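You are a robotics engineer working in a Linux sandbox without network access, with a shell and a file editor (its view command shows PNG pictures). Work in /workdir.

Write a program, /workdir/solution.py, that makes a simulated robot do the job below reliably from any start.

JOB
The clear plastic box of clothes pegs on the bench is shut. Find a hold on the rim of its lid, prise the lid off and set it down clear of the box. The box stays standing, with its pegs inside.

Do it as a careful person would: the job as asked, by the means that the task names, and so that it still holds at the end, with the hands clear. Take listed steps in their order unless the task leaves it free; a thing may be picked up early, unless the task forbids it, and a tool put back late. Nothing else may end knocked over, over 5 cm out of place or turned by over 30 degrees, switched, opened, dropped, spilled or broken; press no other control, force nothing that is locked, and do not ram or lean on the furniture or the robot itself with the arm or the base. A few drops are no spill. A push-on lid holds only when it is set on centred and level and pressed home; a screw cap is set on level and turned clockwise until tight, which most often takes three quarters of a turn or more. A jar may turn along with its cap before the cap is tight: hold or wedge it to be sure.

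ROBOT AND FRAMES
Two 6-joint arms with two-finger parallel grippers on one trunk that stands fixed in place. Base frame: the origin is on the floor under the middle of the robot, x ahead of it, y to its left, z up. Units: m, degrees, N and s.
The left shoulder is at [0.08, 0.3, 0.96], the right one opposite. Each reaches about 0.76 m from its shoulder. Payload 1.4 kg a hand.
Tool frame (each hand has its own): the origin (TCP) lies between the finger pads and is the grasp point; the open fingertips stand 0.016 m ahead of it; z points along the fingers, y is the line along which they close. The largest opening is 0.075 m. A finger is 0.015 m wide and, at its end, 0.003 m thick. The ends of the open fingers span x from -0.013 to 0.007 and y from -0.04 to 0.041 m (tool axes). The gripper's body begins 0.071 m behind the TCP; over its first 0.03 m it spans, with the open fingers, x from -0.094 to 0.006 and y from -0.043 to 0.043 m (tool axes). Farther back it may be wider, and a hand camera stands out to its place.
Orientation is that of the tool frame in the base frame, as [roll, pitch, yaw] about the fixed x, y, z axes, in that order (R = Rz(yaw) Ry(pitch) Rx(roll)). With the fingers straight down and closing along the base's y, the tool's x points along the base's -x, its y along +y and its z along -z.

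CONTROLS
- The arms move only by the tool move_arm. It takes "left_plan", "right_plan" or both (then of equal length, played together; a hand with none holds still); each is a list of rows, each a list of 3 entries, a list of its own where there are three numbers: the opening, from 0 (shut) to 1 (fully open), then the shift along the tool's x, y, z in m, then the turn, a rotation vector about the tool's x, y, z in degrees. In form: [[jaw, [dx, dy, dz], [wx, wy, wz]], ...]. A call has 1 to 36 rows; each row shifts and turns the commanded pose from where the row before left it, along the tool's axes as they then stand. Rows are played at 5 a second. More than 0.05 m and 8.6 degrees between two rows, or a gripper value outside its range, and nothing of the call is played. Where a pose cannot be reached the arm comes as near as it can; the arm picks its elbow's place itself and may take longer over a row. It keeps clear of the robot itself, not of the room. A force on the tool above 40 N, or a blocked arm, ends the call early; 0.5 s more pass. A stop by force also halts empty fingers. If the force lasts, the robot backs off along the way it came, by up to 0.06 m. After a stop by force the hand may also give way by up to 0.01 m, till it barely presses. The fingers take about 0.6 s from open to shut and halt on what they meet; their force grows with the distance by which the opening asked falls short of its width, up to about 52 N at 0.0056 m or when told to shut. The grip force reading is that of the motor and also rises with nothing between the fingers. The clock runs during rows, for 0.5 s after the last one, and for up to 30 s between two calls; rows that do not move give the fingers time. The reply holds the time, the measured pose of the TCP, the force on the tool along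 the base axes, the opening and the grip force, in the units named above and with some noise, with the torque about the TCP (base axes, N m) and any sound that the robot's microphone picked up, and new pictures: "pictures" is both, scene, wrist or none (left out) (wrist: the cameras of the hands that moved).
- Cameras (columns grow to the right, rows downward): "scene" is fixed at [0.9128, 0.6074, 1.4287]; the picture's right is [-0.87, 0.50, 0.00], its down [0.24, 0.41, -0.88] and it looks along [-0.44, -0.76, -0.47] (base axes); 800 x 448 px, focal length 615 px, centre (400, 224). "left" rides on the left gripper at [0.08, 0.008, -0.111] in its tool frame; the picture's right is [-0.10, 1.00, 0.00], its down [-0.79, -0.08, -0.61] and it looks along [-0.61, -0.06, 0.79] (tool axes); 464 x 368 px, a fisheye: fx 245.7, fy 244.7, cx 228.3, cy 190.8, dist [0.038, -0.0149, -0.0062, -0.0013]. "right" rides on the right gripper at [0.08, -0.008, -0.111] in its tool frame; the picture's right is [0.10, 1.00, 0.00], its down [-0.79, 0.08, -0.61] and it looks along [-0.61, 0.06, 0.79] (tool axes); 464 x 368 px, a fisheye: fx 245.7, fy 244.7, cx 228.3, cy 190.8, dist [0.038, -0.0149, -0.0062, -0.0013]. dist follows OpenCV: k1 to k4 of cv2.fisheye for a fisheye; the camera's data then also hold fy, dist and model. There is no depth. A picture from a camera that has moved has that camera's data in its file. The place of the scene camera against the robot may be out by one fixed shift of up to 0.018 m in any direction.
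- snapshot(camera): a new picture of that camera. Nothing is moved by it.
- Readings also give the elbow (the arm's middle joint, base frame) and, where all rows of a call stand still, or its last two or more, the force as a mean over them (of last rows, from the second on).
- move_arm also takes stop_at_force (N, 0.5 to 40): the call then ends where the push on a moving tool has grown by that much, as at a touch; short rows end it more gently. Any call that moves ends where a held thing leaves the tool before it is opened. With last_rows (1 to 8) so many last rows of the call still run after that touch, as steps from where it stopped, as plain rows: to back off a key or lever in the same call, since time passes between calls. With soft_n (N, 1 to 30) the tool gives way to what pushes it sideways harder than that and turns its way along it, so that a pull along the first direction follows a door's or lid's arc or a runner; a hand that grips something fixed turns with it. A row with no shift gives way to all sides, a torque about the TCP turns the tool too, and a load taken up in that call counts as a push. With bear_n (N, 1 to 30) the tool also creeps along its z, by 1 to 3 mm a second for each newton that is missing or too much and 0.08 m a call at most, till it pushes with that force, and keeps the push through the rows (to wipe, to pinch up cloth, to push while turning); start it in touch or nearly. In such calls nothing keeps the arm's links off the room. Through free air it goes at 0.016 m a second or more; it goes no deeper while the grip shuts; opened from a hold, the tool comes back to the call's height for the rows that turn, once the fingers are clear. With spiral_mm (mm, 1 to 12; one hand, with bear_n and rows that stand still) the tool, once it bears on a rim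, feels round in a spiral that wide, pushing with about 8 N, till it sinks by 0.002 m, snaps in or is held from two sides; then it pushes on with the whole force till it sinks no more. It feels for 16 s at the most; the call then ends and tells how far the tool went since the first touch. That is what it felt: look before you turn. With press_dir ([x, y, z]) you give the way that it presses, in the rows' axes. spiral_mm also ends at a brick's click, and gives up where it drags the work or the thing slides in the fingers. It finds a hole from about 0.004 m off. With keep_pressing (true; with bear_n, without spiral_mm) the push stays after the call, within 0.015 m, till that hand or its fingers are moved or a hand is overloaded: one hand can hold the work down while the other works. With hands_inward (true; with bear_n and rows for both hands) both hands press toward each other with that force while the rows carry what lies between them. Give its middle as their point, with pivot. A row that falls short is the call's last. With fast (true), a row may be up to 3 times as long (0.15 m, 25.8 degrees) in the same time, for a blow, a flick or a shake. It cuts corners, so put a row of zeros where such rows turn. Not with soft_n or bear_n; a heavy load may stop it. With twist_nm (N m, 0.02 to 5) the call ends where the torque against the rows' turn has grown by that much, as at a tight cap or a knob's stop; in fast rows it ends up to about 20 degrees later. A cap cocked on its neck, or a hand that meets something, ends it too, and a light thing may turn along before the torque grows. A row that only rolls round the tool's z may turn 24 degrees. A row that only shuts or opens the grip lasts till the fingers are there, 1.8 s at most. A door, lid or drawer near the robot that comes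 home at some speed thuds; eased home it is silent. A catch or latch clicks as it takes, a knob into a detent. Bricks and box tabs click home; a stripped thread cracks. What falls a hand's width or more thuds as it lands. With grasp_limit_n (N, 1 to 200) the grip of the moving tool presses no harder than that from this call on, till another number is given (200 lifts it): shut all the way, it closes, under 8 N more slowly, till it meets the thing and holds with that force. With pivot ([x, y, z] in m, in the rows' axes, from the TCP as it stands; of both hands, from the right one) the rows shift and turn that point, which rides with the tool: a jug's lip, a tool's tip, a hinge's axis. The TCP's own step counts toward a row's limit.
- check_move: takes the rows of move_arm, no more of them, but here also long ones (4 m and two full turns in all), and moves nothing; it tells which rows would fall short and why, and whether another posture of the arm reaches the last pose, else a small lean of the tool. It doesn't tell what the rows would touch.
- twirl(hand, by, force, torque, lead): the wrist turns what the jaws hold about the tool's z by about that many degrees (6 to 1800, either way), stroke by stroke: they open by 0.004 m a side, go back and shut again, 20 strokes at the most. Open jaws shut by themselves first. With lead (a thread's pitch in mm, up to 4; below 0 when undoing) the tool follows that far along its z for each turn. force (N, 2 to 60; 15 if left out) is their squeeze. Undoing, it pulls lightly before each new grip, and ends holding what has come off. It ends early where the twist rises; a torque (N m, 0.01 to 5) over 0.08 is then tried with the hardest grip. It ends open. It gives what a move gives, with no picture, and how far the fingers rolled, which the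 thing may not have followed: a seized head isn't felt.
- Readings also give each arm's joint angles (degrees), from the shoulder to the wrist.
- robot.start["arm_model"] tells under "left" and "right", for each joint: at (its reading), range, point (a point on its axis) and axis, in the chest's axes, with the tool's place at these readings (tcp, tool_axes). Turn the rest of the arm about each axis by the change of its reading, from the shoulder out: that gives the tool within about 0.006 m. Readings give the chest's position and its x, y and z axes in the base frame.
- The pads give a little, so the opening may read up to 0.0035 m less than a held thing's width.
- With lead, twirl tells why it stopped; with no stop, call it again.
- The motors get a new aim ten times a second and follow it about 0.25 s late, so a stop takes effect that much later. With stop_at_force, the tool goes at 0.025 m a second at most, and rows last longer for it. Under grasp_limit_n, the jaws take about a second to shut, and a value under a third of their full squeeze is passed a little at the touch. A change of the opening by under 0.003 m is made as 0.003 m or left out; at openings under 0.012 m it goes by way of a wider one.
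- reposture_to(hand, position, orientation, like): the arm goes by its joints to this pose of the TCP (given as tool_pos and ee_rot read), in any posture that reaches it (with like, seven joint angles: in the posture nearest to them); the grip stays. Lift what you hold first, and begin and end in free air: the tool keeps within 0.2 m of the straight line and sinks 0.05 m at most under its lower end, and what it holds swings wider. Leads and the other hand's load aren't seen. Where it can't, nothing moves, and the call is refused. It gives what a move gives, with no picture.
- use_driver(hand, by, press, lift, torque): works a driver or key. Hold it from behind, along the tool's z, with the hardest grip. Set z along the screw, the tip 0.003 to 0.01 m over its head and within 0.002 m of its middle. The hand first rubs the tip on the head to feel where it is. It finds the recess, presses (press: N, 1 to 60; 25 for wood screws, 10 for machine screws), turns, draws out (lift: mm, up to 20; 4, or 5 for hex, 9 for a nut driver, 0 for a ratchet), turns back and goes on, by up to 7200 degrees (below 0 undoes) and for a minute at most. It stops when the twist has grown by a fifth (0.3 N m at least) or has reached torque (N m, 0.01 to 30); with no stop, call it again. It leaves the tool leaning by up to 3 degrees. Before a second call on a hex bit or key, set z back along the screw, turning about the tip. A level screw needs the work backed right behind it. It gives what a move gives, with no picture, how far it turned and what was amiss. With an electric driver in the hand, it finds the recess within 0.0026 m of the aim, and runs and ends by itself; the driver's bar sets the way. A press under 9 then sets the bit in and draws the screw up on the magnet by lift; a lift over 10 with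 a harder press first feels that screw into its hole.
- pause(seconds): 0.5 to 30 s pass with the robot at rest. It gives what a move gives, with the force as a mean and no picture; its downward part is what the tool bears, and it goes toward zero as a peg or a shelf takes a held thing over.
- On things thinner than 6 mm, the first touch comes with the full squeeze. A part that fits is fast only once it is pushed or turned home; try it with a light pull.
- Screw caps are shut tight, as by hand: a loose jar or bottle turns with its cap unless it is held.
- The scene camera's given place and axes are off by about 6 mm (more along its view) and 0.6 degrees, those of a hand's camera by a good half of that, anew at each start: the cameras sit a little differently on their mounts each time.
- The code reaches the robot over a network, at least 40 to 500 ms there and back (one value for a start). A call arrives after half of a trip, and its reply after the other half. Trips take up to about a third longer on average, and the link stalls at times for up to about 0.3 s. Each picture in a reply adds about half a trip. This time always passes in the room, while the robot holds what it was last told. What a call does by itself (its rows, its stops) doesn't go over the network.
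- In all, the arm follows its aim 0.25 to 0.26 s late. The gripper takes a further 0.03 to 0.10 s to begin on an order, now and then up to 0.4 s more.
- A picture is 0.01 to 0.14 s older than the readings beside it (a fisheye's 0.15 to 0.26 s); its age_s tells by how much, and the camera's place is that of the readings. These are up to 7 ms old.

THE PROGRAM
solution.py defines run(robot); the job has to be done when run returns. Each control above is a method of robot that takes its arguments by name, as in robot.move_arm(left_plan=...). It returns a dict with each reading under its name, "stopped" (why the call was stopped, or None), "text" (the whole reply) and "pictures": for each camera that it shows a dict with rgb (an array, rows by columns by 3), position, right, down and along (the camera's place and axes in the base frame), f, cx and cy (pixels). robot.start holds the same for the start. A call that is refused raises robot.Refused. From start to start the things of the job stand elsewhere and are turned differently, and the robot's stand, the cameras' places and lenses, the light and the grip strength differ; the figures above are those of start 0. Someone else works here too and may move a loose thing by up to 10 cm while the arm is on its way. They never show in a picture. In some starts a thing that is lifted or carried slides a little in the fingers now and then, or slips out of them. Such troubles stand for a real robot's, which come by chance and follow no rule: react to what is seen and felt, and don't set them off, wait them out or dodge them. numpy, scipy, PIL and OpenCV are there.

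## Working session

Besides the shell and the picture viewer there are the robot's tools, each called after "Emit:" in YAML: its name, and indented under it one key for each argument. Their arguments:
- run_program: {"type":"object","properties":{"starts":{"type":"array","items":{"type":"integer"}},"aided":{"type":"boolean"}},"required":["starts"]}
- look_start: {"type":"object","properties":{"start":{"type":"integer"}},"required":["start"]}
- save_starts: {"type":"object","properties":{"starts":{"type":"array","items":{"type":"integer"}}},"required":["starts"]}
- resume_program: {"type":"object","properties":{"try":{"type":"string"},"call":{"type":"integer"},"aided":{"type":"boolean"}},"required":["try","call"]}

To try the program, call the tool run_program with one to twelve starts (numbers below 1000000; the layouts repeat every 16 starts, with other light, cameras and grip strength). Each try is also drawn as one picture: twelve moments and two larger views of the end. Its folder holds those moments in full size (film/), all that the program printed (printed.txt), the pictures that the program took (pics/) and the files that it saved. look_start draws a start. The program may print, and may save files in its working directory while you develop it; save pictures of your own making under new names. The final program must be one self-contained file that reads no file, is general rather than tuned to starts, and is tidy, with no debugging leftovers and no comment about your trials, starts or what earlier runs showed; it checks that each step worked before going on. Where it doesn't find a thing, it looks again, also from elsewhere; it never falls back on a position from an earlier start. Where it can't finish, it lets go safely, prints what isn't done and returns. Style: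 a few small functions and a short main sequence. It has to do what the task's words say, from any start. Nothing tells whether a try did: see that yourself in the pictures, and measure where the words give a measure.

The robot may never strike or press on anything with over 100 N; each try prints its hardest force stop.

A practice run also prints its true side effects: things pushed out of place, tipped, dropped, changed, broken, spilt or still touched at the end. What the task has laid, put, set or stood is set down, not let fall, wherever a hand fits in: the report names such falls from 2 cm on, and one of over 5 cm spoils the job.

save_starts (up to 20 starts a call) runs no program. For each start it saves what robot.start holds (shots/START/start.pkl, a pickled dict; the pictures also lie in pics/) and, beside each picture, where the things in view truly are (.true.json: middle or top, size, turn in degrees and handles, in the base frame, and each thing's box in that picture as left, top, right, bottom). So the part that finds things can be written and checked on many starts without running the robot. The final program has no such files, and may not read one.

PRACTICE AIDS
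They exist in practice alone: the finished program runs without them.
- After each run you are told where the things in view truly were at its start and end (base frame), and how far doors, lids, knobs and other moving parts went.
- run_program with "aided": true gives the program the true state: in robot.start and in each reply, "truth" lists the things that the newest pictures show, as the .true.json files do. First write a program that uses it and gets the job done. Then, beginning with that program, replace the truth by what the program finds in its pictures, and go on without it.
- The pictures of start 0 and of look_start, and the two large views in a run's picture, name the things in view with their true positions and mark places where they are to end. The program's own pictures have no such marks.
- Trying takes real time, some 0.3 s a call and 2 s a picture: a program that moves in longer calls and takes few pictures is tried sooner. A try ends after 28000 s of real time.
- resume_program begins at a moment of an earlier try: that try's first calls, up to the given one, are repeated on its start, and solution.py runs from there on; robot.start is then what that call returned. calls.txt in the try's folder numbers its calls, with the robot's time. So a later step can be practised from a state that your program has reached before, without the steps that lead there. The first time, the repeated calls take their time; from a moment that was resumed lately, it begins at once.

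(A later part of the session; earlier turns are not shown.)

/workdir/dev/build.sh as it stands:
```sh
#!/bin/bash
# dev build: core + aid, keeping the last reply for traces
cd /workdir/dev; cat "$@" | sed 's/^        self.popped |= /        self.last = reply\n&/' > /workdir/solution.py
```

Emit:
run_program:
  starts: [41008,41009,41010,41011,41012,41013,41014,41015]

```text
start 41008: the program ran to its end; ended at 69 s after 40 calls; force stops 0; side effects: none; picture: runs/041_start41008/film.png
truly, at the start (base frame, m): storage box middle [0.609, -0.072, 0.897], turned 122.0 degrees; peg jaw middle [0.591, -0.144, 0.844], turned to -0.0 degrees (shut 0.0, open 14.0); clothes peg middle [0.591, -0.137, 0.844], turned -145.0 degrees; peg jaw middle [0.583, -0.12, 0.844], turned to -0.0 degrees (shut 0.0, open 14.0); clothes peg middle [0.584, -0.113, 0.844], turned -147.0 degrees; peg jaw middle [0.568, -0.101, 0.844], turned to -0.0 degrees (shut 0.0, open 14.0); clothes peg middle [0.569, -0.094, 0.844], turned -149.0 degrees; peg jaw middle [0.552, -0.082, 0.844], turned to -0.0 degrees (shut 0.0, open 14.0); clothes peg middle [0.554, -0.075, 0.844], turned -151.0 degrees; peg jaw middle [0.545, -0.059, 0.844], turned to -0.0 degrees (shut 0.0, open 14.0); clothes peg middle [0.546, -0.052, 0.844], turned -153.0 degrees; storage box lid middle [0.609, -0.072, 0.96], turned 122.0 degrees; peg jaw middle [0.674, -0.092, 0.844], turned to -0.0 degrees (shut 0.0, open 14.0); peg jaw middle [0.659, -0.074, 0.844], turned to -0.0 degrees (shut 0.0, open 14.0); clothes peg middle [0.675, -0.086, 0.844], turned -152.0 degrees; clothes peg middle [0.66, -0.067, 0.844], turned -145.0 degrees
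truly, at the end (base frame, m): storage box middle [0.605, -0.078, 0.897], turned 110.0 degrees; storage box lid middle [0.579, 0.271, 0.842], turned -175.0 degrees; peg jaw middle [0.572, -0.144, 0.844], turned to -0.0 degrees (shut 0.0, open 14.0); clothes peg middle [0.574, -0.137, 0.844], turned -157.0 degrees; peg jaw middle [0.569, -0.119, 0.844], turned to -0.0 degrees (shut 0.0, open 14.0); clothes peg middle [0.571, -0.112, 0.844], turned -159.0 degrees; peg jaw middle [0.558, -0.097, 0.844], turned to -0.0 degrees (shut 0.0, open 14.0); clothes peg middle [0.561, -0.091, 0.844], turned -161.0 degrees; peg jaw middle [0.547, -0.075, 0.844], turned to -0.0 degrees (shut 0.0, open 14.0); clothes peg middle [0.55, -0.069, 0.844], turned -163.0 degrees; peg jaw middle [0.544, -0.051, 0.844], turned to -0.0 degrees (shut 0.0, open 14.0); clothes peg middle [0.547, -0.044, 0.844], turned -165.0 degrees
truly, parts that move: peg jaw turns from 0 (shut) to 14 (open) degrees: -0 at the start, -0 to -0 on the way, -0 at the end; peg jaw turns from 0 (shut) to 14 (open) degrees: -0 at the start, -0 to -0 on the way, -0 at the end; peg jaw turns from 0 (shut) to 14 (open) degrees: -0 at the start, -0 to -0 on the way, -0 at the end; peg jaw turns from 0 (shut) to 14 (open) degrees: -0 at the start, -0 to -0 on the way, -0 at the end; peg jaw turns from 0 (shut) to 14 (open) degrees: -0 at the start, -0 to -0 on the way, -0 at the end; peg jaw turns from 0 (shut) to 14 (open) degrees: -0 at the start, -0 to -0 on the way, -0 at the end; peg jaw turns from 0 (shut) to 14 (open) degrees: -0 at the start, -0 to -0 on the way, -0 at the end; peg jaw turns from 0 (shut) to 14 (open) degrees: -0 at the start, -0 to -0 on the way, -0 at the end
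Done: the lid lies on the bench, clear of the box.

start 41009: the program ran to its end; ended at 77 s after 39 calls; force stops 0; side effects: none; picture: runs/041_start41009/film.png
truly, at the start (base frame, m): storage box middle [0.616, 0.006, 0.897], turned -15.0 degrees; peg jaw middle [0.58, 0.071, 0.844], turned to -0.0 degrees (shut 0.0, open 14.0); clothes peg middle [0.585, 0.065, 0.844], turned 78.0 degrees; peg jaw middle [0.555, -0.023, 0.844], turned to -0.0 degrees (shut 0.0, open 14.0); clothes peg middle [0.558, -0.029, 0.844], turned 72.0 degrees; peg jaw middle [0.602, 0.059, 0.844], turned to -0.0 degrees (shut 0.0, open 14.0); clothes peg middle [0.606, 0.053, 0.844], turned 76.0 degrees; peg jaw middle [0.578, -0.027, 0.844], turned to -0.0 degrees (shut 0.0, open 14.0); clothes peg middle [0.583, -0.033, 0.844], turned 78.0 degrees; peg jaw middle [0.626, 0.055, 0.844], turned to -0.0 degrees (shut 0.0, open 14.0); peg jaw middle [0.602, -0.03, 0.844], turned to -0.0 degrees (shut 0.0, open 14.0); clothes peg middle [0.607, -0.036, 0.844], turned 76.0 degrees; peg jaw middle [0.624, -0.042, 0.844], turned to -0.0 degrees (shut 0.0, open 14.0); clothes peg middle [0.63, 0.05, 0.844], turned 74.0 degrees; clothes peg middle [0.628, -0.048, 0.844], turned 74.0 degrees; peg jaw middle [0.65, 0.052, 0.844], turned to -0.0 degrees (shut 0.0, open 14.0)
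truly, at the end (base frame, m): storage box middle [0.617, 0.001, 0.897], turned -10.0 degrees; storage box lid middle [0.672, -0.366, 0.842], turned -91.0 degrees; peg jaw middle [0.576, 0.063, 0.844], turned to -0.0 degrees (shut 0.0, open 14.0); clothes peg middle [0.581, 0.058, 0.844], turned 83.0 degrees; peg jaw middle [0.599, 0.053, 0.844], turned to -0.0 degrees (shut 0.0, open 14.0); peg jaw middle [0.558, -0.034, 0.844], turned to -0.0 degrees (shut 0.0, open 14.0); clothes peg middle [0.563, -0.039, 0.844], turned 76.0 degrees; clothes peg middle [0.604, 0.048, 0.844], turned 81.0 degrees; peg jaw middle [0.582, -0.035, 0.844], turned to -0.0 degrees (shut 0.0, open 14.0)
truly, parts that move: peg jaw turns from 0 (shut) to 14 (open) degrees: -0 at the start, -0 to -0 on the way, -0 at the end; peg jaw turns from 0 (shut) to 14 (open) degrees: -0 at the start, -0 to -0 on the way, -0 at the end; peg jaw turns from 0 (shut) to 14 (open) degrees: -0 at the start, -0 to -0 on the way, -0 at the end; peg jaw turns from 0 (shut) to 14 (open) degrees: -0 at the start, -0 to -0 on the way, -0 at the end; peg jaw turns from 0 (shut) to 14 (open) degrees: -0 at the start, -0 to -0 on the way, -0 at the end; peg jaw turns from 0 (shut) to 14 (open) degrees: -0 at the start, -0 to -0 on the way, -0 at the end; peg jaw turns from 0 (shut) to 14 (open) degrees: -0 at the start, -0 to -0 on the way, -0 at the end; peg jaw turns from 0 (shut) to 14 (open) degrees: -0 at the start, -0 to -0 on the way, -0 at the end
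Done: the lid lies on the bench, clear of the box.

start 41010: the program ran to its end; ended at 142 s after 86 calls; force stops 0; side effects: none; picture: runs/041_start41010/film.png
truly, at the start (base frame, m): storage box middle [0.59, 0.149, 0.897], turned 104.0 degrees; clothes peg middle [0.537, 0.188, 0.844], turned -171.0 degrees; peg jaw middle [0.533, 0.181, 0.844], turned to -0.0 degrees (shut 0.0, open 14.0); clothes peg middle [0.536, 0.163, 0.844], turned -169.0 degrees; peg jaw middle [0.533, 0.157, 0.844], turned to -0.0 degrees (shut 0.0, open 14.0); clothes peg middle [0.545, 0.14, 0.844], turned -167.0 degrees; peg jaw middle [0.542, 0.134, 0.844], turned to -0.0 degrees (shut 0.0, open 14.0); clothes peg middle [0.554, 0.118, 0.844], turned -165.0 degrees; clothes peg middle [0.623, 0.209, 0.844], turned -169.0 degrees; peg jaw middle [0.619, 0.203, 0.844], turned to -0.0 degrees (shut 0.0, open 14.0); peg jaw middle [0.551, 0.111, 0.844], turned to -0.0 degrees (shut 0.0, open 14.0); storage box lid middle [0.59, 0.149, 0.96], turned 104.0 degrees; clothes peg middle [0.553, 0.093, 0.844], turned -163.0 degrees; clothes peg middle [0.632, 0.186, 0.844], turned -167.0 degrees; peg jaw middle [0.628, 0.18, 0.844], turned to -0.0 degrees (shut 0.0, open 14.0); peg jaw middle [0.551, 0.086, 0.844], turned to -0.0 degrees (shut 0.0, open 14.0)
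truly, at the end (base frame, m): storage box middle [0.561, 0.147, 0.897], turned 109.0 degrees; clothes peg middle [0.505, 0.181, 0.844], turned -166.0 degrees; peg jaw middle [0.502, 0.175, 0.844], turned to -0.0 degrees (shut 0.0, open 14.0); clothes peg middle [0.507, 0.155, 0.844], turned -164.0 degrees; peg jaw middle [0.504, 0.149, 0.844], turned to -0.0 degrees (shut 0.0, open 14.0); clothes peg middle [0.59, 0.211, 0.844], turned -163.0 degrees; clothes peg middle [0.517, 0.132, 0.844], turned -162.0 degrees; peg jaw middle [0.587, 0.204, 0.844], turned to -0.0 degrees (shut 0.0, open 14.0); peg jaw middle [0.515, 0.126, 0.844], turned to -0.0 degrees (shut 0.0, open 14.0); clothes peg middle [0.6, 0.189, 0.844], turned -161.0 degrees; peg jaw middle [0.597, 0.182, 0.844], turned to -0.0 degrees (shut 0.0, open 14.0); clothes peg middle [0.528, 0.11, 0.844], turned -160.0 degrees; peg jaw middle [0.526, 0.103, 0.844], turned to -0.0 degrees (shut 0.0, open 14.0); clothes peg middle [0.602, 0.163, 0.844], turned -159.0 degrees; peg jaw middle [0.6, 0.156, 0.844], turned to -0.0 degrees (shut 0.0, open 14.0); storage box lid middle [0.615, 0.498, 0.842], turned 164.0 degrees
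truly, parts that move: peg jaw turns from 0 (shut) to 14 (open) degrees: -0 at the start, -0 to -0 on the way, -0 at the end; peg jaw turns from 0 (shut) to 14 (open) degrees: -0 at the start, -0 to -0 on the way, -0 at the end; peg jaw turns from 0 (shut) to 14 (open) degrees: -0 at the start, -0 to -0 on the way, -0 at the end; peg jaw turns from 0 (shut) to 14 (open) degrees: -0 at the start, -0 to -0 on the way, -0 at the end; peg jaw turns from 0 (shut) to 14 (open) degrees: -0 at the start, -0 to -0 on the way, -0 at the end; peg jaw turns from 0 (shut) to 14 (open) degrees: -0 at the start, -0 to -0 on the way, -0 at the end; peg jaw turns from 0 (shut) to 14 (open) degrees: -0 at the start, -0 to -0 on the way, -0 at the end; peg jaw turns from 0 (shut) to 14 (open) degrees: -0 at the start, -0 to -0 on the way, -0 at the end
Letting go: the lid is still fast on the box.
Done: the lid lies on the bench, clear of the box.

start 41011: the program ran to its end; ended at 63 s after 38 calls; force stops 0; side effects: none; picture: runs/041_start41011/film.png
truly, at the start (base frame, m): storage box middle [0.564, -0.076, 0.897], turned -11.0 degrees; peg jaw middle [0.505, -0.109, 0.844], turned to -0.0 degrees (shut 0.0, open 14.0); clothes peg middle [0.509, -0.115, 0.844], turned 75.0 degrees; peg jaw middle [0.528, -0.112, 0.844], turned to -0.0 degrees (shut 0.0, open 14.0); clothes peg middle [0.533, -0.117, 0.844], turned 82.0 degrees; peg jaw middle [0.553, -0.113, 0.844], turned to -0.0 degrees (shut 0.0, open 14.0); clothes peg middle [0.557, -0.119, 0.844], turned 80.0 degrees; peg jaw middle [0.575, -0.124, 0.844], turned to -0.0 degrees (shut 0.0, open 14.0); clothes peg middle [0.58, -0.129, 0.844], turned 78.0 degrees; peg jaw middle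 [0.6, -0.125, 0.844], turned to -0.0 degrees (shut 0.0, open 14.0); clothes peg middle [0.604, -0.131, 0.844], turned 76.0 degrees; storage box lid middle [0.564, -0.076, 0.96], turned -11.0 degrees; peg jaw middle [0.524, -0.014, 0.844], turned to -0.0 degrees (shut 0.0, open 14.0); peg jaw middle [0.547, -0.024, 0.844], turned to -0.0 degrees (shut 0.0, open 14.0); clothes peg middle [0.529, -0.019, 0.844], turned 82.0 degrees; clothes peg middle [0.551, -0.03, 0.844], turned 80.0 degrees
truly, at the end (base frame, m): storage box middle [0.556, -0.075, 0.897], turned -8.0 degrees; peg jaw middle [0.5, -0.113, 0.844], turned to -0.0 degrees (shut 0.0, open 14.0); clothes peg middle [0.504, -0.118, 0.844], turned 79.0 degrees; peg jaw middle [0.523, -0.113, 0.844], turned to -0.0 degrees (shut 0.0, open 14.0); clothes peg middle [0.529, -0.118, 0.844], turned 86.0 degrees; peg jaw middle [0.548, -0.113, 0.844], turned to -0.0 degrees (shut 0.0, open 14.0); clothes peg middle [0.553, -0.119, 0.844], turned 84.0 degrees; peg jaw middle [0.571, -0.122, 0.844], turned to -0.0 degrees (shut 0.0, open 14.0); storage box lid middle [0.647, -0.42, 0.842], turned -77.0 degrees; clothes peg middle [0.576, -0.128, 0.844], turned 82.0 degrees; peg jaw middle [0.596, -0.123, 0.844], turned to -0.0 degrees (shut 0.0, open 14.0); clothes peg middle [0.6, -0.128, 0.844], turned 80.0 degrees; peg jaw middle [0.513, -0.015, 0.844], turned to -0.0 degrees (shut 0.0, open 14.0); peg jaw middle [0.536, -0.024, 0.844], turned to -0.0 degrees (shut 0.0, open 14.0); clothes peg middle [0.518, -0.02, 0.844], turned 85.0 degrees; clothes peg middle [0.541, -0.03, 0.844], turned 83.0 degrees
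truly, parts that move: peg jaw turns from 0 (shut) to 14 (open) degrees: -0 at the start, -0 to -0 on the way, -0 at the end; peg jaw turns from 0 (shut) to 14 (open) degrees: -0 at the start, -0 to -0 on the way, -0 at the end; peg jaw turns from 0 (shut) to 14 (open) degrees: -0 at the start, -0 to -0 on the way, -0 at the end; peg jaw turns from 0 (shut) to 14 (open) degrees: -0 at the start, -0 to -0 on the way, -0 at the end; peg jaw turns from 0 (shut) to 14 (open) degrees: -0 at the start, -0 to -0 on the way, -0 at the end; peg jaw turns from 0 (shut) to 14 (open) degrees: -0 at the start, -0 to -0 on the way, -0 at the end; peg jaw turns from 0 (shut) to 14 (open) degrees: -0 at the start, -0 to -0 on the way, -0 at the end; peg jaw turns from 0 (shut) to 14 (open) degrees: -0 at the start, -0 to -0 on the way, -0 at the end
Done: the lid lies on the bench, clear of the box.

start 41012: the program ran to its end; ended at 88 s after 41 calls; force stops 0; side effects: none; picture: runs/041_start41012/film.png
truly, at the start (base frame, m): storage box middle [0.586, -0.089, 0.897], turned 112.0 degrees; peg jaw middle [0.556, -0.157, 0.844], turned to -0.0 degrees (shut 0.0, open 14.0); clothes peg middle [0.558, -0.15, 0.844], turned -155.0 degrees; peg jaw middle [0.552, -0.132, 0.844], turned to -0.0 degrees (shut 0.0, open 14.0); clothes peg middle [0.554, -0.125, 0.844], turned -157.0 degrees; peg jaw middle [0.54, -0.111, 0.844], turned to -0.0 degrees (shut 0.0, open 14.0); clothes peg middle [0.543, -0.104, 0.844], turned -159.0 degrees; peg jaw middle [0.528, -0.09, 0.844], turned to -0.0 degrees (shut 0.0, open 14.0); clothes peg middle [0.531, -0.083, 0.844], turned -161.0 degrees; peg jaw middle [0.525, -0.065, 0.844], turned to -0.0 degrees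 (shut 0.0, open 14.0); clothes peg middle [0.528, -0.058, 0.844], turned -163.0 degrees; storage box lid middle [0.586, -0.089, 0.96], turned 112.0 degrees; peg jaw middle [0.646, -0.12, 0.844], turned to -0.0 degrees (shut 0.0, open 14.0); clothes peg middle [0.649, -0.113, 0.844], turned -161.0 degrees; peg jaw middle [0.635, -0.099, 0.844], turned to -0.0 degrees (shut 0.0, open 14.0); clothes peg middle [0.637, -0.092, 0.844], turned -154.0 degrees
truly, at the end (base frame, m): storage box middle [0.583, -0.082, 0.897], turned 106.0 degrees; storage box lid middle [0.586, 0.264, 0.842], turned -176.0 degrees; peg jaw middle [0.545, -0.146, 0.844], turned to -0.0 degrees (shut 0.0, open 14.0); clothes peg middle [0.547, -0.14, 0.844], turned -161.0 degrees; peg jaw middle [0.544, -0.121, 0.844], turned to -0.0 degrees (shut 0.0, open 14.0); clothes peg middle [0.547, -0.115, 0.844], turned -163.0 degrees; peg jaw middle [0.535, -0.099, 0.844], turned to -0.0 degrees (shut 0.0, open 14.0); clothes peg middle [0.538, -0.092, 0.844], turned -165.0 degrees; peg jaw middle [0.525, -0.076, 0.844], turned to -0.0 degrees (shut 0.0, open 14.0); clothes peg middle [0.528, -0.07, 0.844], turned -167.0 degrees; peg jaw middle [0.524, -0.051, 0.844], turned to -0.0 degrees (shut 0.0, open 14.0); clothes peg middle [0.528, -0.045, 0.844], turned -169.0 degrees; peg jaw middle [0.64, -0.12, 0.844], turned to -0.0 degrees (shut 0.0, open 14.0); clothes peg middle [0.643, -0.113, 0.844], turned -168.0 degrees; peg jaw middle [0.631, -0.097, 0.844], turned to -0.0 degrees (shut 0.0, open 14.0); clothes peg middle [0.634, -0.091, 0.844], turned -161.0 degrees
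truly, parts that move: peg jaw turns from 0 (shut) to 14 (open) degrees: -0 at the start, -0 to -0 on the way, -0 at the end; peg jaw turns from 0 (shut) to 14 (open) degrees: -0 at the start, -0 to -0 on the way, -0 at the end; peg jaw turns from 0 (shut) to 14 (open) degrees: -0 at the start, -0 to -0 on the way, -0 at the end; peg jaw turns from 0 (shut) to 14 (open) degrees: -0 at the start, -0 to -0 on the way, -0 at the end; peg jaw turns from 0 (shut) to 14 (open) degrees: -0 at the start, -0 to -0 on the way, -0 at the end; peg jaw turns from 0 (shut) to 14 (open) degrees: -0 at the start, -0 to -0 on the way, -0 at the end; peg jaw turns from 0 (shut) to 14 (open) degrees: -0 at the start, -0 to -0 on the way, -0 at the end; peg jaw turns from 0 (shut) to 14 (open) degrees: -0 at the start, -0 to -0 on the way, -0 at the end
Done: the lid lies on the bench, clear of the box.

start 41013: the program ran to its end; ended at 69 s after 40 calls; force stops 0; side effects: none; picture: runs/041_start41013/film.png
truly, at the start (base frame, m): storage box middle [0.583, -0.004, 0.897], turned -119.0 degrees; peg jaw middle [0.57, 0.063, 0.844], turned to -0.0 degrees (shut 0.0, open 14.0); clothes peg middle [0.563, 0.06, 0.844], turned -33.0 degrees; clothes peg middle [0.518, -0.025, 0.844], turned -32.0 degrees; clothes peg middle [0.596, -0.069, 0.844], turned -34.0 degrees; peg jaw middle [0.56, 0.041, 0.844], turned to -0.0 degrees (shut 0.0, open 14.0); peg jaw middle [0.525, -0.023, 0.844], turned to -0.0 degrees (shut 0.0, open 14.0); clothes peg middle [0.554, 0.038, 0.844], turned -26.0 degrees; peg jaw middle [0.602, -0.067, 0.844], turned to -0.0 degrees (shut 0.0, open 14.0); peg jaw middle [0.551, 0.018, 0.844], turned to -0.0 degrees (shut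 0.0, open 14.0); clothes peg middle [0.527, -0.002, 0.844], turned -30.0 degrees; clothes peg middle [0.544, 0.015, 0.844], turned -28.0 degrees; clothes peg middle [0.613, -0.051, 0.844], turned -32.0 degrees; peg jaw middle [0.534, 0.0, 0.844], turned to -0.0 degrees (shut 0.0, open 14.0); peg jaw middle [0.619, -0.049, 0.844], turned to -0.0 degrees (shut 0.0, open 14.0); clothes peg middle [0.622, -0.028, 0.844], turned -30.0 degrees
truly, at the end (base frame, m): storage box middle [0.585, -0.001, 0.897], turned -112.0 degrees; storage box lid middle [0.638, -0.338, 0.842], turned 176.0 degrees; clothes peg middle [0.522, -0.031, 0.844], turned -25.0 degrees; peg jaw middle [0.563, 0.064, 0.844], turned to -0.0 degrees (shut 0.0, open 14.0); peg jaw middle [0.529, -0.028, 0.844], turned to -0.0 degrees (shut 0.0, open 14.0); clothes peg middle [0.557, 0.061, 0.844], turned -26.0 degrees; clothes peg middle [0.606, -0.064, 0.844], turned -27.0 degrees; peg jaw middle [0.556, 0.041, 0.844], turned to -0.0 degrees (shut 0.0, open 14.0); peg jaw middle [0.613, -0.062, 0.844], turned to -0.0 degrees (shut 0.0, open 14.0); clothes peg middle [0.529, -0.006, 0.844], turned -23.0 degrees; clothes peg middle [0.55, 0.037, 0.844], turned -19.0 degrees; peg jaw middle [0.535, -0.003, 0.844], turned to -0.0 degrees (shut 0.0, open 14.0)
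truly, parts that move: peg jaw turns from 0 (shut) to 14 (open) degrees: -0 at the start, -0 to -0 on the way, -0 at the end; peg jaw turns from 0 (shut) to 14 (open) degrees: -0 at the start, -0 to -0 on the way, -0 at the end; peg jaw turns from 0 (shut) to 14 (open) degrees: -0 at the start, -0 to -0 on the way, -0 at the end; peg jaw turns from 0 (shut) to 14 (open) degrees: -0 at the start, -0 to -0 on the way, -0 at the end; peg jaw turns from 0 (shut) to 14 (open) degrees: -0 at the start, -0 to -0 on the way, -0 at the end; peg jaw turns from 0 (shut) to 14 (open) degrees: -0 at the start, -0 to -0 on the way, -0 at the end; peg jaw turns from 0 (shut) to 14 (open) degrees: -0 at the start, -0 to -0 on the way, -0 at the end; peg jaw turns from 0 (shut) to 14 (open) degrees: -0 at the start, -0 to -0 on the way, -0 at the end
Done: the lid lies on the bench, clear of the box.

start 41014: the program ran to its end; ended at 69 s after 38 calls; force stops 0; side effects: none; picture: runs/041_start41014/film.png
truly, at the start (base frame, m): storage box middle [0.601, -0.016, 0.897], turned -70.0 degrees; clothes peg middle [0.575, -0.079, 0.844], turned 18.0 degrees; peg jaw middle [0.578, -0.073, 0.844], turned to -0.0 degrees (shut 0.0, open 14.0); clothes peg middle [0.564, -0.057, 0.844], turned 20.0 degrees; peg jaw middle [0.566, -0.051, 0.844], turned to -0.0 degrees (shut 0.0, open 14.0); peg jaw middle [0.542, 0.017, 0.844], turned to -0.0 degrees (shut 0.0, open 14.0); clothes peg middle [0.561, -0.033, 0.844], turned 22.0 degrees; peg jaw middle [0.563, -0.026, 0.844], turned to -0.0 degrees (shut 0.0, open 14.0); clothes peg middle [0.539, 0.01, 0.844], turned 17.0 degrees; clothes peg middle [0.55, -0.011, 0.844], turned 24.0 degrees;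 peg jaw middle [0.552, -0.004, 0.844], turned to -0.0 degrees (shut 0.0, open 14.0); peg jaw middle [0.633, 0.051, 0.844], turned to -0.0 degrees (shut 0.0, open 14.0); clothes peg middle [0.631, 0.044, 0.844], turned 23.0 degrees; storage box lid middle [0.601, -0.016, 0.96], turned -70.0 degrees; peg jaw middle [0.636, 0.026, 0.844], turned to -0.0 degrees (shut 0.0, open 14.0); clothes peg middle [0.658, -0.048, 0.844], turned 15.0 degrees
truly, at the end (base frame, m): storage box middle [0.604, -0.019, 0.897], turned -76.0 degrees; storage box lid middle [0.589, 0.316, 0.842], turned -1.0 degrees; clothes peg middle [0.57, -0.081, 0.844], turned 11.0 degrees; peg jaw middle [0.573, -0.074, 0.844], turned to -0.0 degrees (shut 0.0, open 14.0); clothes peg middle [0.561, -0.057, 0.844], turned 13.0 degrees; peg jaw middle [0.564, -0.051, 0.844], turned to -0.0 degrees (shut 0.0, open 14.0)
truly, parts that move: peg jaw turns from 0 (shut) to 14 (open) degrees: -0 at the start, -0 to -0 on the way, -0 at the end; peg jaw turns from 0 (shut) to 14 (open) degrees: -0 at the start, -0 to -0 on the way, -0 at the end; peg jaw turns from 0 (shut) to 14 (open) degrees: -0 at the start, -0 to -0 on the way, -0 at the end; peg jaw turns from 0 (shut) to 14 (open) degrees: -0 at the start, -0 to -0 on the way, -0 at the end; peg jaw turns from 0 (shut) to 14 (open) degrees: -0 at the start, -0 to -0 on the way, -0 at the end; peg jaw turns from 0 (shut) to 14 (open) degrees: -0 at the start, -0 to -0 on the way, -0 at the end; peg jaw turns from 0 (shut) to 14 (open) degrees: -0 at the start, -0 to -0 on the way, -0 at the end; peg jaw turns from 0 (shut) to 14 (open) degrees: -0 at the start, -0 to -0 on the way, -0 at the end
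Done: the lid lies on the bench, clear of the box.

start 41015: the program ran to its end; ended at 71 s after 37 calls; force stops 0; side effects: none; picture: runs/041_start41015/film.png
truly, at the start (base frame, m): storage box middle [0.665, -0.1, 0.897], turned -93.0 degrees; clothes peg middle [0.616, -0.148, 0.844], turned -6.0 degrees; peg jaw middle [0.621, -0.143, 0.844], turned to -0.0 degrees (shut 0.0, open 14.0); clothes peg middle [0.614, -0.123, 0.844], turned -4.0 degrees; peg jaw middle [0.619, -0.118, 0.844], turned to -0.0 degrees (shut 0.0, open 14.0); clothes peg middle [0.622, -0.1, 0.844], turned -1.0 degrees; peg jaw middle [0.627, -0.094, 0.844], turned to -0.0 degrees (shut 0.0, open 14.0); clothes peg middle [0.62, -0.075, 0.844], turned 1.0 degrees; peg jaw middle [0.625, -0.07, 0.844], turned to -0.0 degrees (shut 0.0, open 14.0); clothes peg middle [0.618, -0.051, 0.844], turned -6.0 degrees; peg jaw middle [0.624, -0.046, 0.844], turned to -0.0 degrees (shut 0.0, open 14.0); storage box lid middle [0.665, -0.1, 0.96], turned -93.0 degrees; clothes peg middle [0.705, -0.152, 0.844], turned -8.0 degrees; peg jaw middle [0.71, -0.148, 0.844], turned to -0.0 degrees (shut 0.0, open 14.0); clothes peg middle [0.712, -0.129, 0.844], turned -6.0 degrees; peg jaw middle [0.717, -0.124, 0.844], turned to -0.0 degrees (shut 0.0, open 14.0)
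truly, at the end (base frame, m): storage box middle [0.648, -0.113, 0.897], turned -98.0 degrees; clothes peg middle [0.595, -0.158, 0.844], turned -11.0 degrees; peg jaw middle [0.601, -0.154, 0.844], turned to -0.0 degrees (shut 0.0, open 14.0); clothes peg middle [0.596, -0.133, 0.844], turned -9.0 degrees; storage box lid middle [0.653, 0.208, 0.842], turned -11.0 degrees; peg jaw middle [0.601, -0.128, 0.844], turned to -0.0 degrees (shut 0.0, open 14.0); clothes peg middle [0.606, -0.11, 0.844], turned -7.0 degrees; peg jaw middle [0.611, -0.105, 0.844], turned to -0.0 degrees (shut 0.0, open 14.0); clothes peg middle [0.606, -0.085, 0.844], turned -4.0 degrees; peg jaw middle [0.611, -0.08, 0.844], turned to -0.0 degrees (shut 0.0, open 14.0); clothes peg middle [0.684, -0.172, 0.844], turned -14.0 degrees; peg jaw middle [0.689, -0.167, 0.844], turned to -0.0 degrees (shut 0.0, open 14.0)
truly, parts that move: peg jaw turns from 0 (shut) to 14 (open) degrees: -0 at the start, -0 to -0 on the way, -0 at the end; peg jaw turns from 0 (shut) to 14 (open) degrees: -0 at the start, -0 to -0 on the way, -0 at the end; peg jaw turns from 0 (shut) to 14 (open) degrees: -0 at the start, -0 to -0 on the way, -0 at the end; peg jaw turns from 0 (shut) to 14 (open) degrees: -0 at the start, -0 to -0 on the way, -0 at the end; peg jaw turns from 0 (shut) to 14 (open) degrees: -0 at the start, -0 to -0 on the way, -0 at the end; peg jaw turns from 0 (shut) to 14 (open) degrees: -0 at the start, -0 to -0 on the way, -0 at the end; peg jaw turns from 0 (shut) to 14 (open) degrees: -0 at the start, -0 to -0 on the way, -0 at the end; peg jaw turns from 0 (shut) to 14 (open) degrees: -0 at the start, -0 to -0 on the way, -0 at the end
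Done: the lid lies on the bench, clear of the box.
```

```bash
cd /workdir; ls runs/041_start41010 runs/041_start41010/pics; cut -c1-170 runs/041_start41010/calls.txt | head -90
```

```text
runs/041_start41010:
calls.txt
film
film.png
pics
printed.txt
solution.py

runs/041_start41010/pics:
000_left.json
000_left.png
000_right.json
000_right.png
000_scene.json
000_scene.png
002_scene.json
002_scene.png
003_left.json
003_left.png
004_right.json
004_right.png
007_right.json
007_right.png
016_left.json
016_left.png
026_left.json
026_left.png
049_right.json
049_right.png
051_right.json
051_right.png
062_scene.json
062_scene.png
063_left.json
063_left.png
064_right.json
064_right.png
067_left.json
067_left.png
076_right.json
076_right.png
094_left.json
094_left.png
096_left.json
096_left.png
104_scene.json
104_scene.png
105_left.json
105_left.png
106_right.json
106_right.png
1 2.0 s move_arm
2 2.0 s snapshot
3 2.1 s snapshot
4 2.2 s snapshot
5 12.4 s move_arm
6 12.5 s snapshot
7 14.6 s move_arm
8 16.2 s move_arm
9 18.0 s move_arm
10 19.5 s move_arm
11 20.3 s move_arm
12 23.8 s move_arm
13 23.9 s snapshot
14 25.9 s move_arm
15 26.7 s move_arm
16 28.4 s move_arm
17 30.2 s move_arm
18 32.2 s move_arm
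19 35.1 s move_arm
20 36.9 s move_arm
21 37.0 s snapshot
22 39.0 s move_arm
23 40.2 s move_arm
24 42.1 s move_arm
25 43.9 s move_arm
26 45.3 s move_arm
27 46.6 s move_arm
28 48.4 s move_arm
29 50.0 s move_arm
30 51.7 s move_arm
31 54.0 s move_arm
32 55.4 s move_arm
33 57.1 s move_arm
34 58.3 s move_arm
35 59.9 s move_arm
36 61.2 s move_arm
37 64.6 s move_arm
38 65.5 s move_arm
39 65.6 s snapshot
40 68.3 s move_arm
41 68.3 s snapshot
42 69.1 s move_arm
43 69.9 s move_arm
44 72.0 s move_arm
45 73.4 s move_arm
46 75.0 s move_arm
47 76.3 s move_arm
48 80.1 s move_arm
49 81.0 s move_arm
50 81.1 s snapshot
51 81.2 s snapshot
52 81.3 s snapshot
53 90.6 s move_arm
54 90.7 s snapshot
55 92.9 s move_arm
56 94.5 s move_arm
57 96.5 s move_arm
58 97.8 s move_arm
59 99.2 s move_arm
60 102.5 s move_arm
61 102.6 s snapshot
62 104.8 s move_arm
63 106.0 s move_arm
64 107.3 s move_arm
65 109.1 s move_arm
66 110.4 s move_arm
67 111.8 s move_arm
68 113.3 s move_arm
69 115.7 s move_arm
70 117.5 s move_arm
71 118.7 s move_arm
72 120.2 s move_arm
73 121.8 s move_arm
74 124.7 s move_arm
75 126.1 s move_arm
76 126.2 s snapshot
77 128.8 s move_arm
78 128.9 s snapshot
79 132.0 s move_arm
80 135.2 s move_arm
81 136.7 s move_arm
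82 138.7 s move_arm
83 141.3 s move_arm
84 141.4 s snapshot
85 141.5 s snapshot
86 141.6 s snapshot
```

View /workdir/runs/041_start41010/film.png

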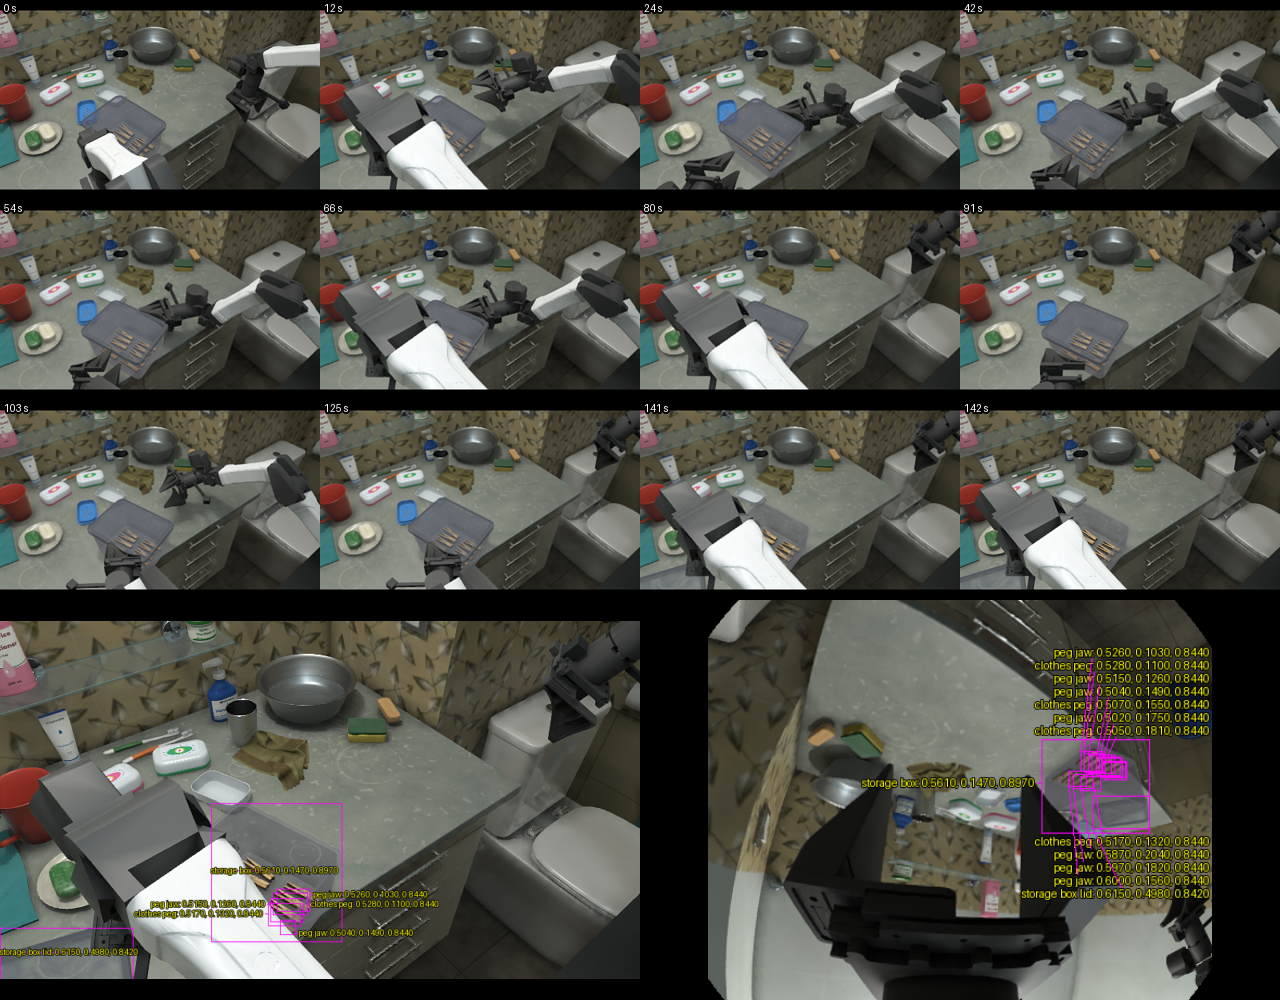

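```bash
cd /workdir && cp solution.py dev/final_041.py && dev/build.sh main.py aid.py
```

```text
(no output)
```

Emit:
run_program:
  starts: [41010]
  aided: true

```text
start 41010: the program ran to its end; ended at 173 s after 118 calls; force stops 1, the hardest at 40 N; side effects: none; picture: runs/042_start41010/film.png
truly, at the start (base frame, m): storage box middle [0.59, 0.149, 0.897], turned 104.0 degrees; clothes peg middle [0.537, 0.188, 0.844], turned -171.0 degrees; peg jaw middle [0.533, 0.181, 0.844], turned to -0.0 degrees (shut 0.0, open 14.0); clothes peg middle [0.536, 0.163, 0.844], turned -169.0 degrees; peg jaw middle [0.533, 0.157, 0.844], turned to -0.0 degrees (shut 0.0, open 14.0); clothes peg middle [0.545, 0.14, 0.844], turned -167.0 degrees; peg jaw middle [0.542, 0.134, 0.844], turned to -0.0 degrees (shut 0.0, open 14.0); clothes peg middle [0.554, 0.118, 0.844], turned -165.0 degrees; clothes peg middle [0.623, 0.209, 0.844], turned -169.0 degrees; peg jaw middle [0.619, 0.203, 0.844], turned to -0.0 degrees (shut 0.0, open 14.0); peg jaw middle [0.551, 0.111, 0.844], turned to -0.0 degrees (shut 0.0, open 14.0); storage box lid middle [0.59, 0.149, 0.96], turned 104.0 degrees; clothes peg middle [0.553, 0.093, 0.844], turned -163.0 degrees; clothes peg middle [0.632, 0.186, 0.844], turned -167.0 degrees; peg jaw middle [0.628, 0.18, 0.844], turned to -0.0 degrees (shut 0.0, open 14.0); peg jaw middle [0.551, 0.086, 0.844], turned to -0.0 degrees (shut 0.0, open 14.0)
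truly, at the end (base frame, m): storage box middle [0.587, 0.173, 0.897], turned 103.0 degrees; clothes peg middle [0.53, 0.219, 0.844], turned -171.0 degrees; peg jaw middle [0.527, 0.213, 0.844], turned to -0.0 degrees (shut 0.0, open 14.0); clothes peg middle [0.53, 0.194, 0.844], turned -169.0 degrees; peg jaw middle [0.526, 0.187, 0.844], turned to -0.0 degrees (shut 0.0, open 14.0); clothes peg middle [0.538, 0.17, 0.844], turned -168.0 degrees; peg jaw middle [0.535, 0.164, 0.844], turned to -0.0 degrees (shut 0.0, open 14.0); clothes peg middle [0.547, 0.146, 0.844], turned -165.0 degrees; clothes peg middle [0.617, 0.241, 0.844], turned -167.0 degrees; peg jaw middle [0.614, 0.234, 0.844], turned to -0.0 degrees (shut 0.0, open 14.0); peg jaw middle [0.544, 0.139, 0.844], turned to -0.0 degrees (shut 0.0, open 14.0); clothes peg middle [0.626, 0.217, 0.844], turned -166.0 degrees; clothes peg middle [0.546, 0.12, 0.844], turned -163.0 degrees; peg jaw middle [0.623, 0.211, 0.844], turned to -0.0 degrees (shut 0.0, open 14.0); peg jaw middle [0.544, 0.114, 0.844], turned to -0.0 degrees (shut 0.0, open 14.0); clothes peg middle [0.626, 0.191, 0.844], turned -162.0 degrees
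truly, parts that move: peg jaw turns from 0 (shut) to 14 (open) degrees: -0 at the start, -0 to -0 on the way, -0 at the end; peg jaw turns from 0 (shut) to 14 (open) degrees: -0 at the start, -0 to -0 on the way, -0 at the end; peg jaw turns from 0 (shut) to 14 (open) degrees: -0 at the start, -0 to -0 on the way, -0 at the end; peg jaw turns from 0 (shut) to 14 (open) degrees: -0 at the start, -0 to -0 on the way, -0 at the end; peg jaw turns from 0 (shut) to 14 (open) degrees: -0 at the start, -0 to -0 on the way, -0 at the end; peg jaw turns from 0 (shut) to 14 (open) degrees: -0 at the start, -0 to -0 on the way, -0 at the end; peg jaw turns from 0 (shut) to 14 (open) degrees: -0 at the start, -0 to -0 on the way, -0 at the end; peg jaw turns from 0 (shut) to 14 (open) degrees: -0 at the start, -0 to -0 on the way, -0 at the end
Letting go: the lid is still fast on the box.
Letting go: the box is not where it was.
Done: the lid lies on the bench, clear of the box.
```

```bash
cd /workdir; cut -c1-210 runs/042_start41010/say.txt
```

```text
look box [590, 149, 897] 104 t0 lid [590, 149, 960] 104 t0 scene s0.42 e[ -9. -19.] -0.7 tilt[0.4 0. ] dz2 | left s0.78 e[11. 26.] 3.8 tilt[-4.8  2.9] dz-8 | right s0.70 e[10. 17.] 0.1 tilt[2.8 1.7] dz-11
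sight right s0.78 e[ 2. -6.] 1.8 tilt[2.2 2.6] dz-15
short gap 45.1 off [2. 3. 4.]  
pinched gap 12.7 off [-3. 17.  5.] box [586, 167, 897] 105 t0 lid [586, 167, 960] 105 t0 
slid -1 [0. 0.] w0.184 right gap 12.7 box [583, 159, 897] 105 t0 lid [583, 159, 960] 105 t0 
sight left s0.70 e[-0. -1.] -0.7 tilt[-4.5  4.3] dz12
short gap 12.7 off [-5. -2. -3.]  
N7 U0 g59 n-87 t-20 z936 lean 5.5 gap 59.0/0 F 8,1,-2 B 5,-1  
N5 U5 g59 n-87 t-17 z949 lean 5.2 gap 58.8/0 F 4,-2,9 B 5,4  
N5 U7 g59 n-87 t-17 z950 lean 5.3 gap 58.8/0 F 5,-1,10 B 5,6  
N5 U9 g59 n-87 t-17 z954 lean 5.4 gap 58.8/0 F 4,1,7 B 6,8  
N13 U8 g64 n-86 t-20 z966 lean 5.6 gap 65.3/3 F 11,2,9 B 11,7  
N19 U11 g68 n-85 t-22 z969 lean 5.6 gap 68.9/2 F 19,1,10 B 17,10  
N26 U14 g72 n-75 t-38 z970 lean 4.1 gap 73.2/7 F 24,5,9 B 23,12  
N33 U16 g75 n-80 t-35 z964 lean 3.4 gap 72.0/1 F 4,1,-0 B 5,4  stopped in row 6 (left hand): the force on the tool passed its limit at 40 N (the readings
N0 U0 g75 n-79 t-27 z964 lean 5.7 gap 74.9/0 F 2,-0,-0 B 1,0  
sight left s0.69 e[-5. -0.] 4.5 tilt[-4.8  3. ] dz7
short gap 12.5 off [ 2.  7. 16.]   left hand out of reach, approached as far as the arm can: row 4 (row 4: joint 4 at its end (1 is at the shoulder); short by 0.006 m and 1.0 degrees)
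N7 U0 g59 n-113 t-24 z938 lean 2.7 gap 59.0/0 F 1,2,-0 B 4,-1  
N5 U5 g59 n-119 t-23 z946 lean 2.6 gap 58.6/0 F -2,-2,10 B 1,5  
N5 U7 g59 n-121 t-23 z948 lean 2.4 gap 58.6/0 F -1,-0,7 B 2,6  
N5 U9 g59 n-121 t-22 z949 lean 2.4 gap 58.6/0 F -0,1,10 B 2,8  
N13 U8 g64 n-119 t-24 z951 lean 2.2 gap 63.6/0 F 7,-0,6 B 8,6  
N0 U0 g64 n-105 t-15 z950 lean 3.5 gap 64.3/0 F 3,1,1 B 0,2  
slid 1 [0. 0.] w0.184 right gap 12.7 box [557, 160, 898] 117 t1 lid [558, 159, 961] 117 t1 
before right s0.00 e[ 8. -2.] 1.3 tilt[0.9 1.3] dz-11
lifted gap 12.7 off [  2.  -0. -60.] box [553, 156, 918] 117 t8 lid [561, 160, 981] 117 t8 
likeness 0.95
FAILED the lid is still fast on the box
look box [561, 159, 897] 117 t0 lid [561, 159, 960] 117 t0 scene s0.43 e[ -4. -23.] 0.0 tilt[0.4 0.2] dz-0 | left s0.73 e[ 8. 16.] 0.7 tilt[0.2 0.1] dz1 | right s0.75 e[ 7. 13.] 2.6 tilt[ 0.1 -0.1] dz2
sight left s0.80 e[ 9. 14.] 0.7 tilt[-4.7  2.7] dz-16
short gap 45.1 off [-4.  1. -4.]  
pinched gap 12.7 off [ 13. -17.   3.] box [568, 147, 897] 114 t0 lid [568, 147, 960] 114 t0 
slid -5 [  0. -23.] w0.184 left gap 12.7 box [559, 149, 897] 111 t0 lid [559, 149, 960] 111 t0 
sight right s0.63 e[-6. -4.] 0.0 tilt[1.6 0.7] dz-1
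short gap 12.7 off [-5.  0. -3.]  
N7 U0 g59 n-93 t-21 z935 lean 5.5 gap 58.6/0 F 6,5,-2 B 7,0  
N5 U5 g59 n-94 t-20 z941 lean 5.0 gap 58.8/1 F 6,-4,9 B 6,6  
N5 U7 g59 n-95 t-20 z947 lean 5.3 gap 58.6/0 F 6,-6,9 B 7,8  
N5 U9 g59 n-96 t-19 z948 lean 5.4 gap 58.6/0 F 6,-1,8 B 7,7  
N13 U8 g64 n-93 t-21 z953 lean 5.7 gap 64.8/2 F 12,1,8 B 14,5 POP  heard: pop
N0 U0 g64 n-96 t-18 z947 lean 5.5 gap 64.3/0 F 3,3,1 B 1,-1 POP 
slid 5 [ 0. 23.] w0.184 left gap 12.7 box [559, 150, 898] 111 t1 lid [553, 152, 962] 111 t2 
before left s0.00 e[ 9. 15.] -0.2 tilt[-4.6  2.8] dz-15
lifted gap 12.7 off [ -2.   3. -21.] box [558, 153, 897] 112 t0 lid [553, 157, 1023] 112 t2 
likeness -0.02
low gap 12.7 off [-5.  6.  6.] box [558, 153, 897] 112 t0 lid [616, 495, 866] 166 t11 
look box [558, 153, 897] 112 t0 scene s0.37 e[-25.  -5.] 0.6 tilt[-0.3 -0.4] dz12 | left s0.73 e[ 8. 16.] 2.1 tilt[ 0.1 -0.1] dz0 | right s0.67 e[ 4. 13.] 2.4 tilt[ 0.1 -0.1] dz4
lid [608. 520. 843.] yaw 167 t1 s0.65 clear 0.091
home [37.  3. -8.]
sight right s0.70 e[ -8. -53.] 2.7 tilt[6.8 3. ] dz-2
FAILED the box is not where it was
look box [558, 153, 897] 112 t0 scene s0.38 e[-21.  -9.] 0.2 tilt[-0.  -0.3] dz11 | left s0.74 e[ 8. 19.] 2.6 tilt[ 0.1 -0.1] dz0 | right s0.68 e[ 2. 11.] 3.1 tilt[ 0.2 -0.1] dz5
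lid [609. 523. 843.] yaw 167 t0 s0.62 clear 0.094
home [37.  3. -9.]
sight right s0.68 e[-1.  4.] 0.2 tilt[2.6 1.4] dz-0
bite 2.4
astride 22 gap 2.4 off [4. 3. 6.] box [556, 167, 897] 110 t0 
slid -9 [37.  3.] w0.184 right gap 2.4 box [587, 173, 897] 103 t0 
look box [587, 173, 897] 103 t0 scene s0.36 e[-18. -12.] 0.3 tilt[-0.  -0.3] dz7 | left s0.75 e[ 5. 25.] 2.6 tilt[ 0. -0.] dz4 | right s0.63 e[ 7. 15.] 1.7 tilt[ 0.2 -0. ] dz4
lid [613. 522. 843.] yaw 167 t1 s0.61 clear 0.075
home [  8. -22.   1.]
```

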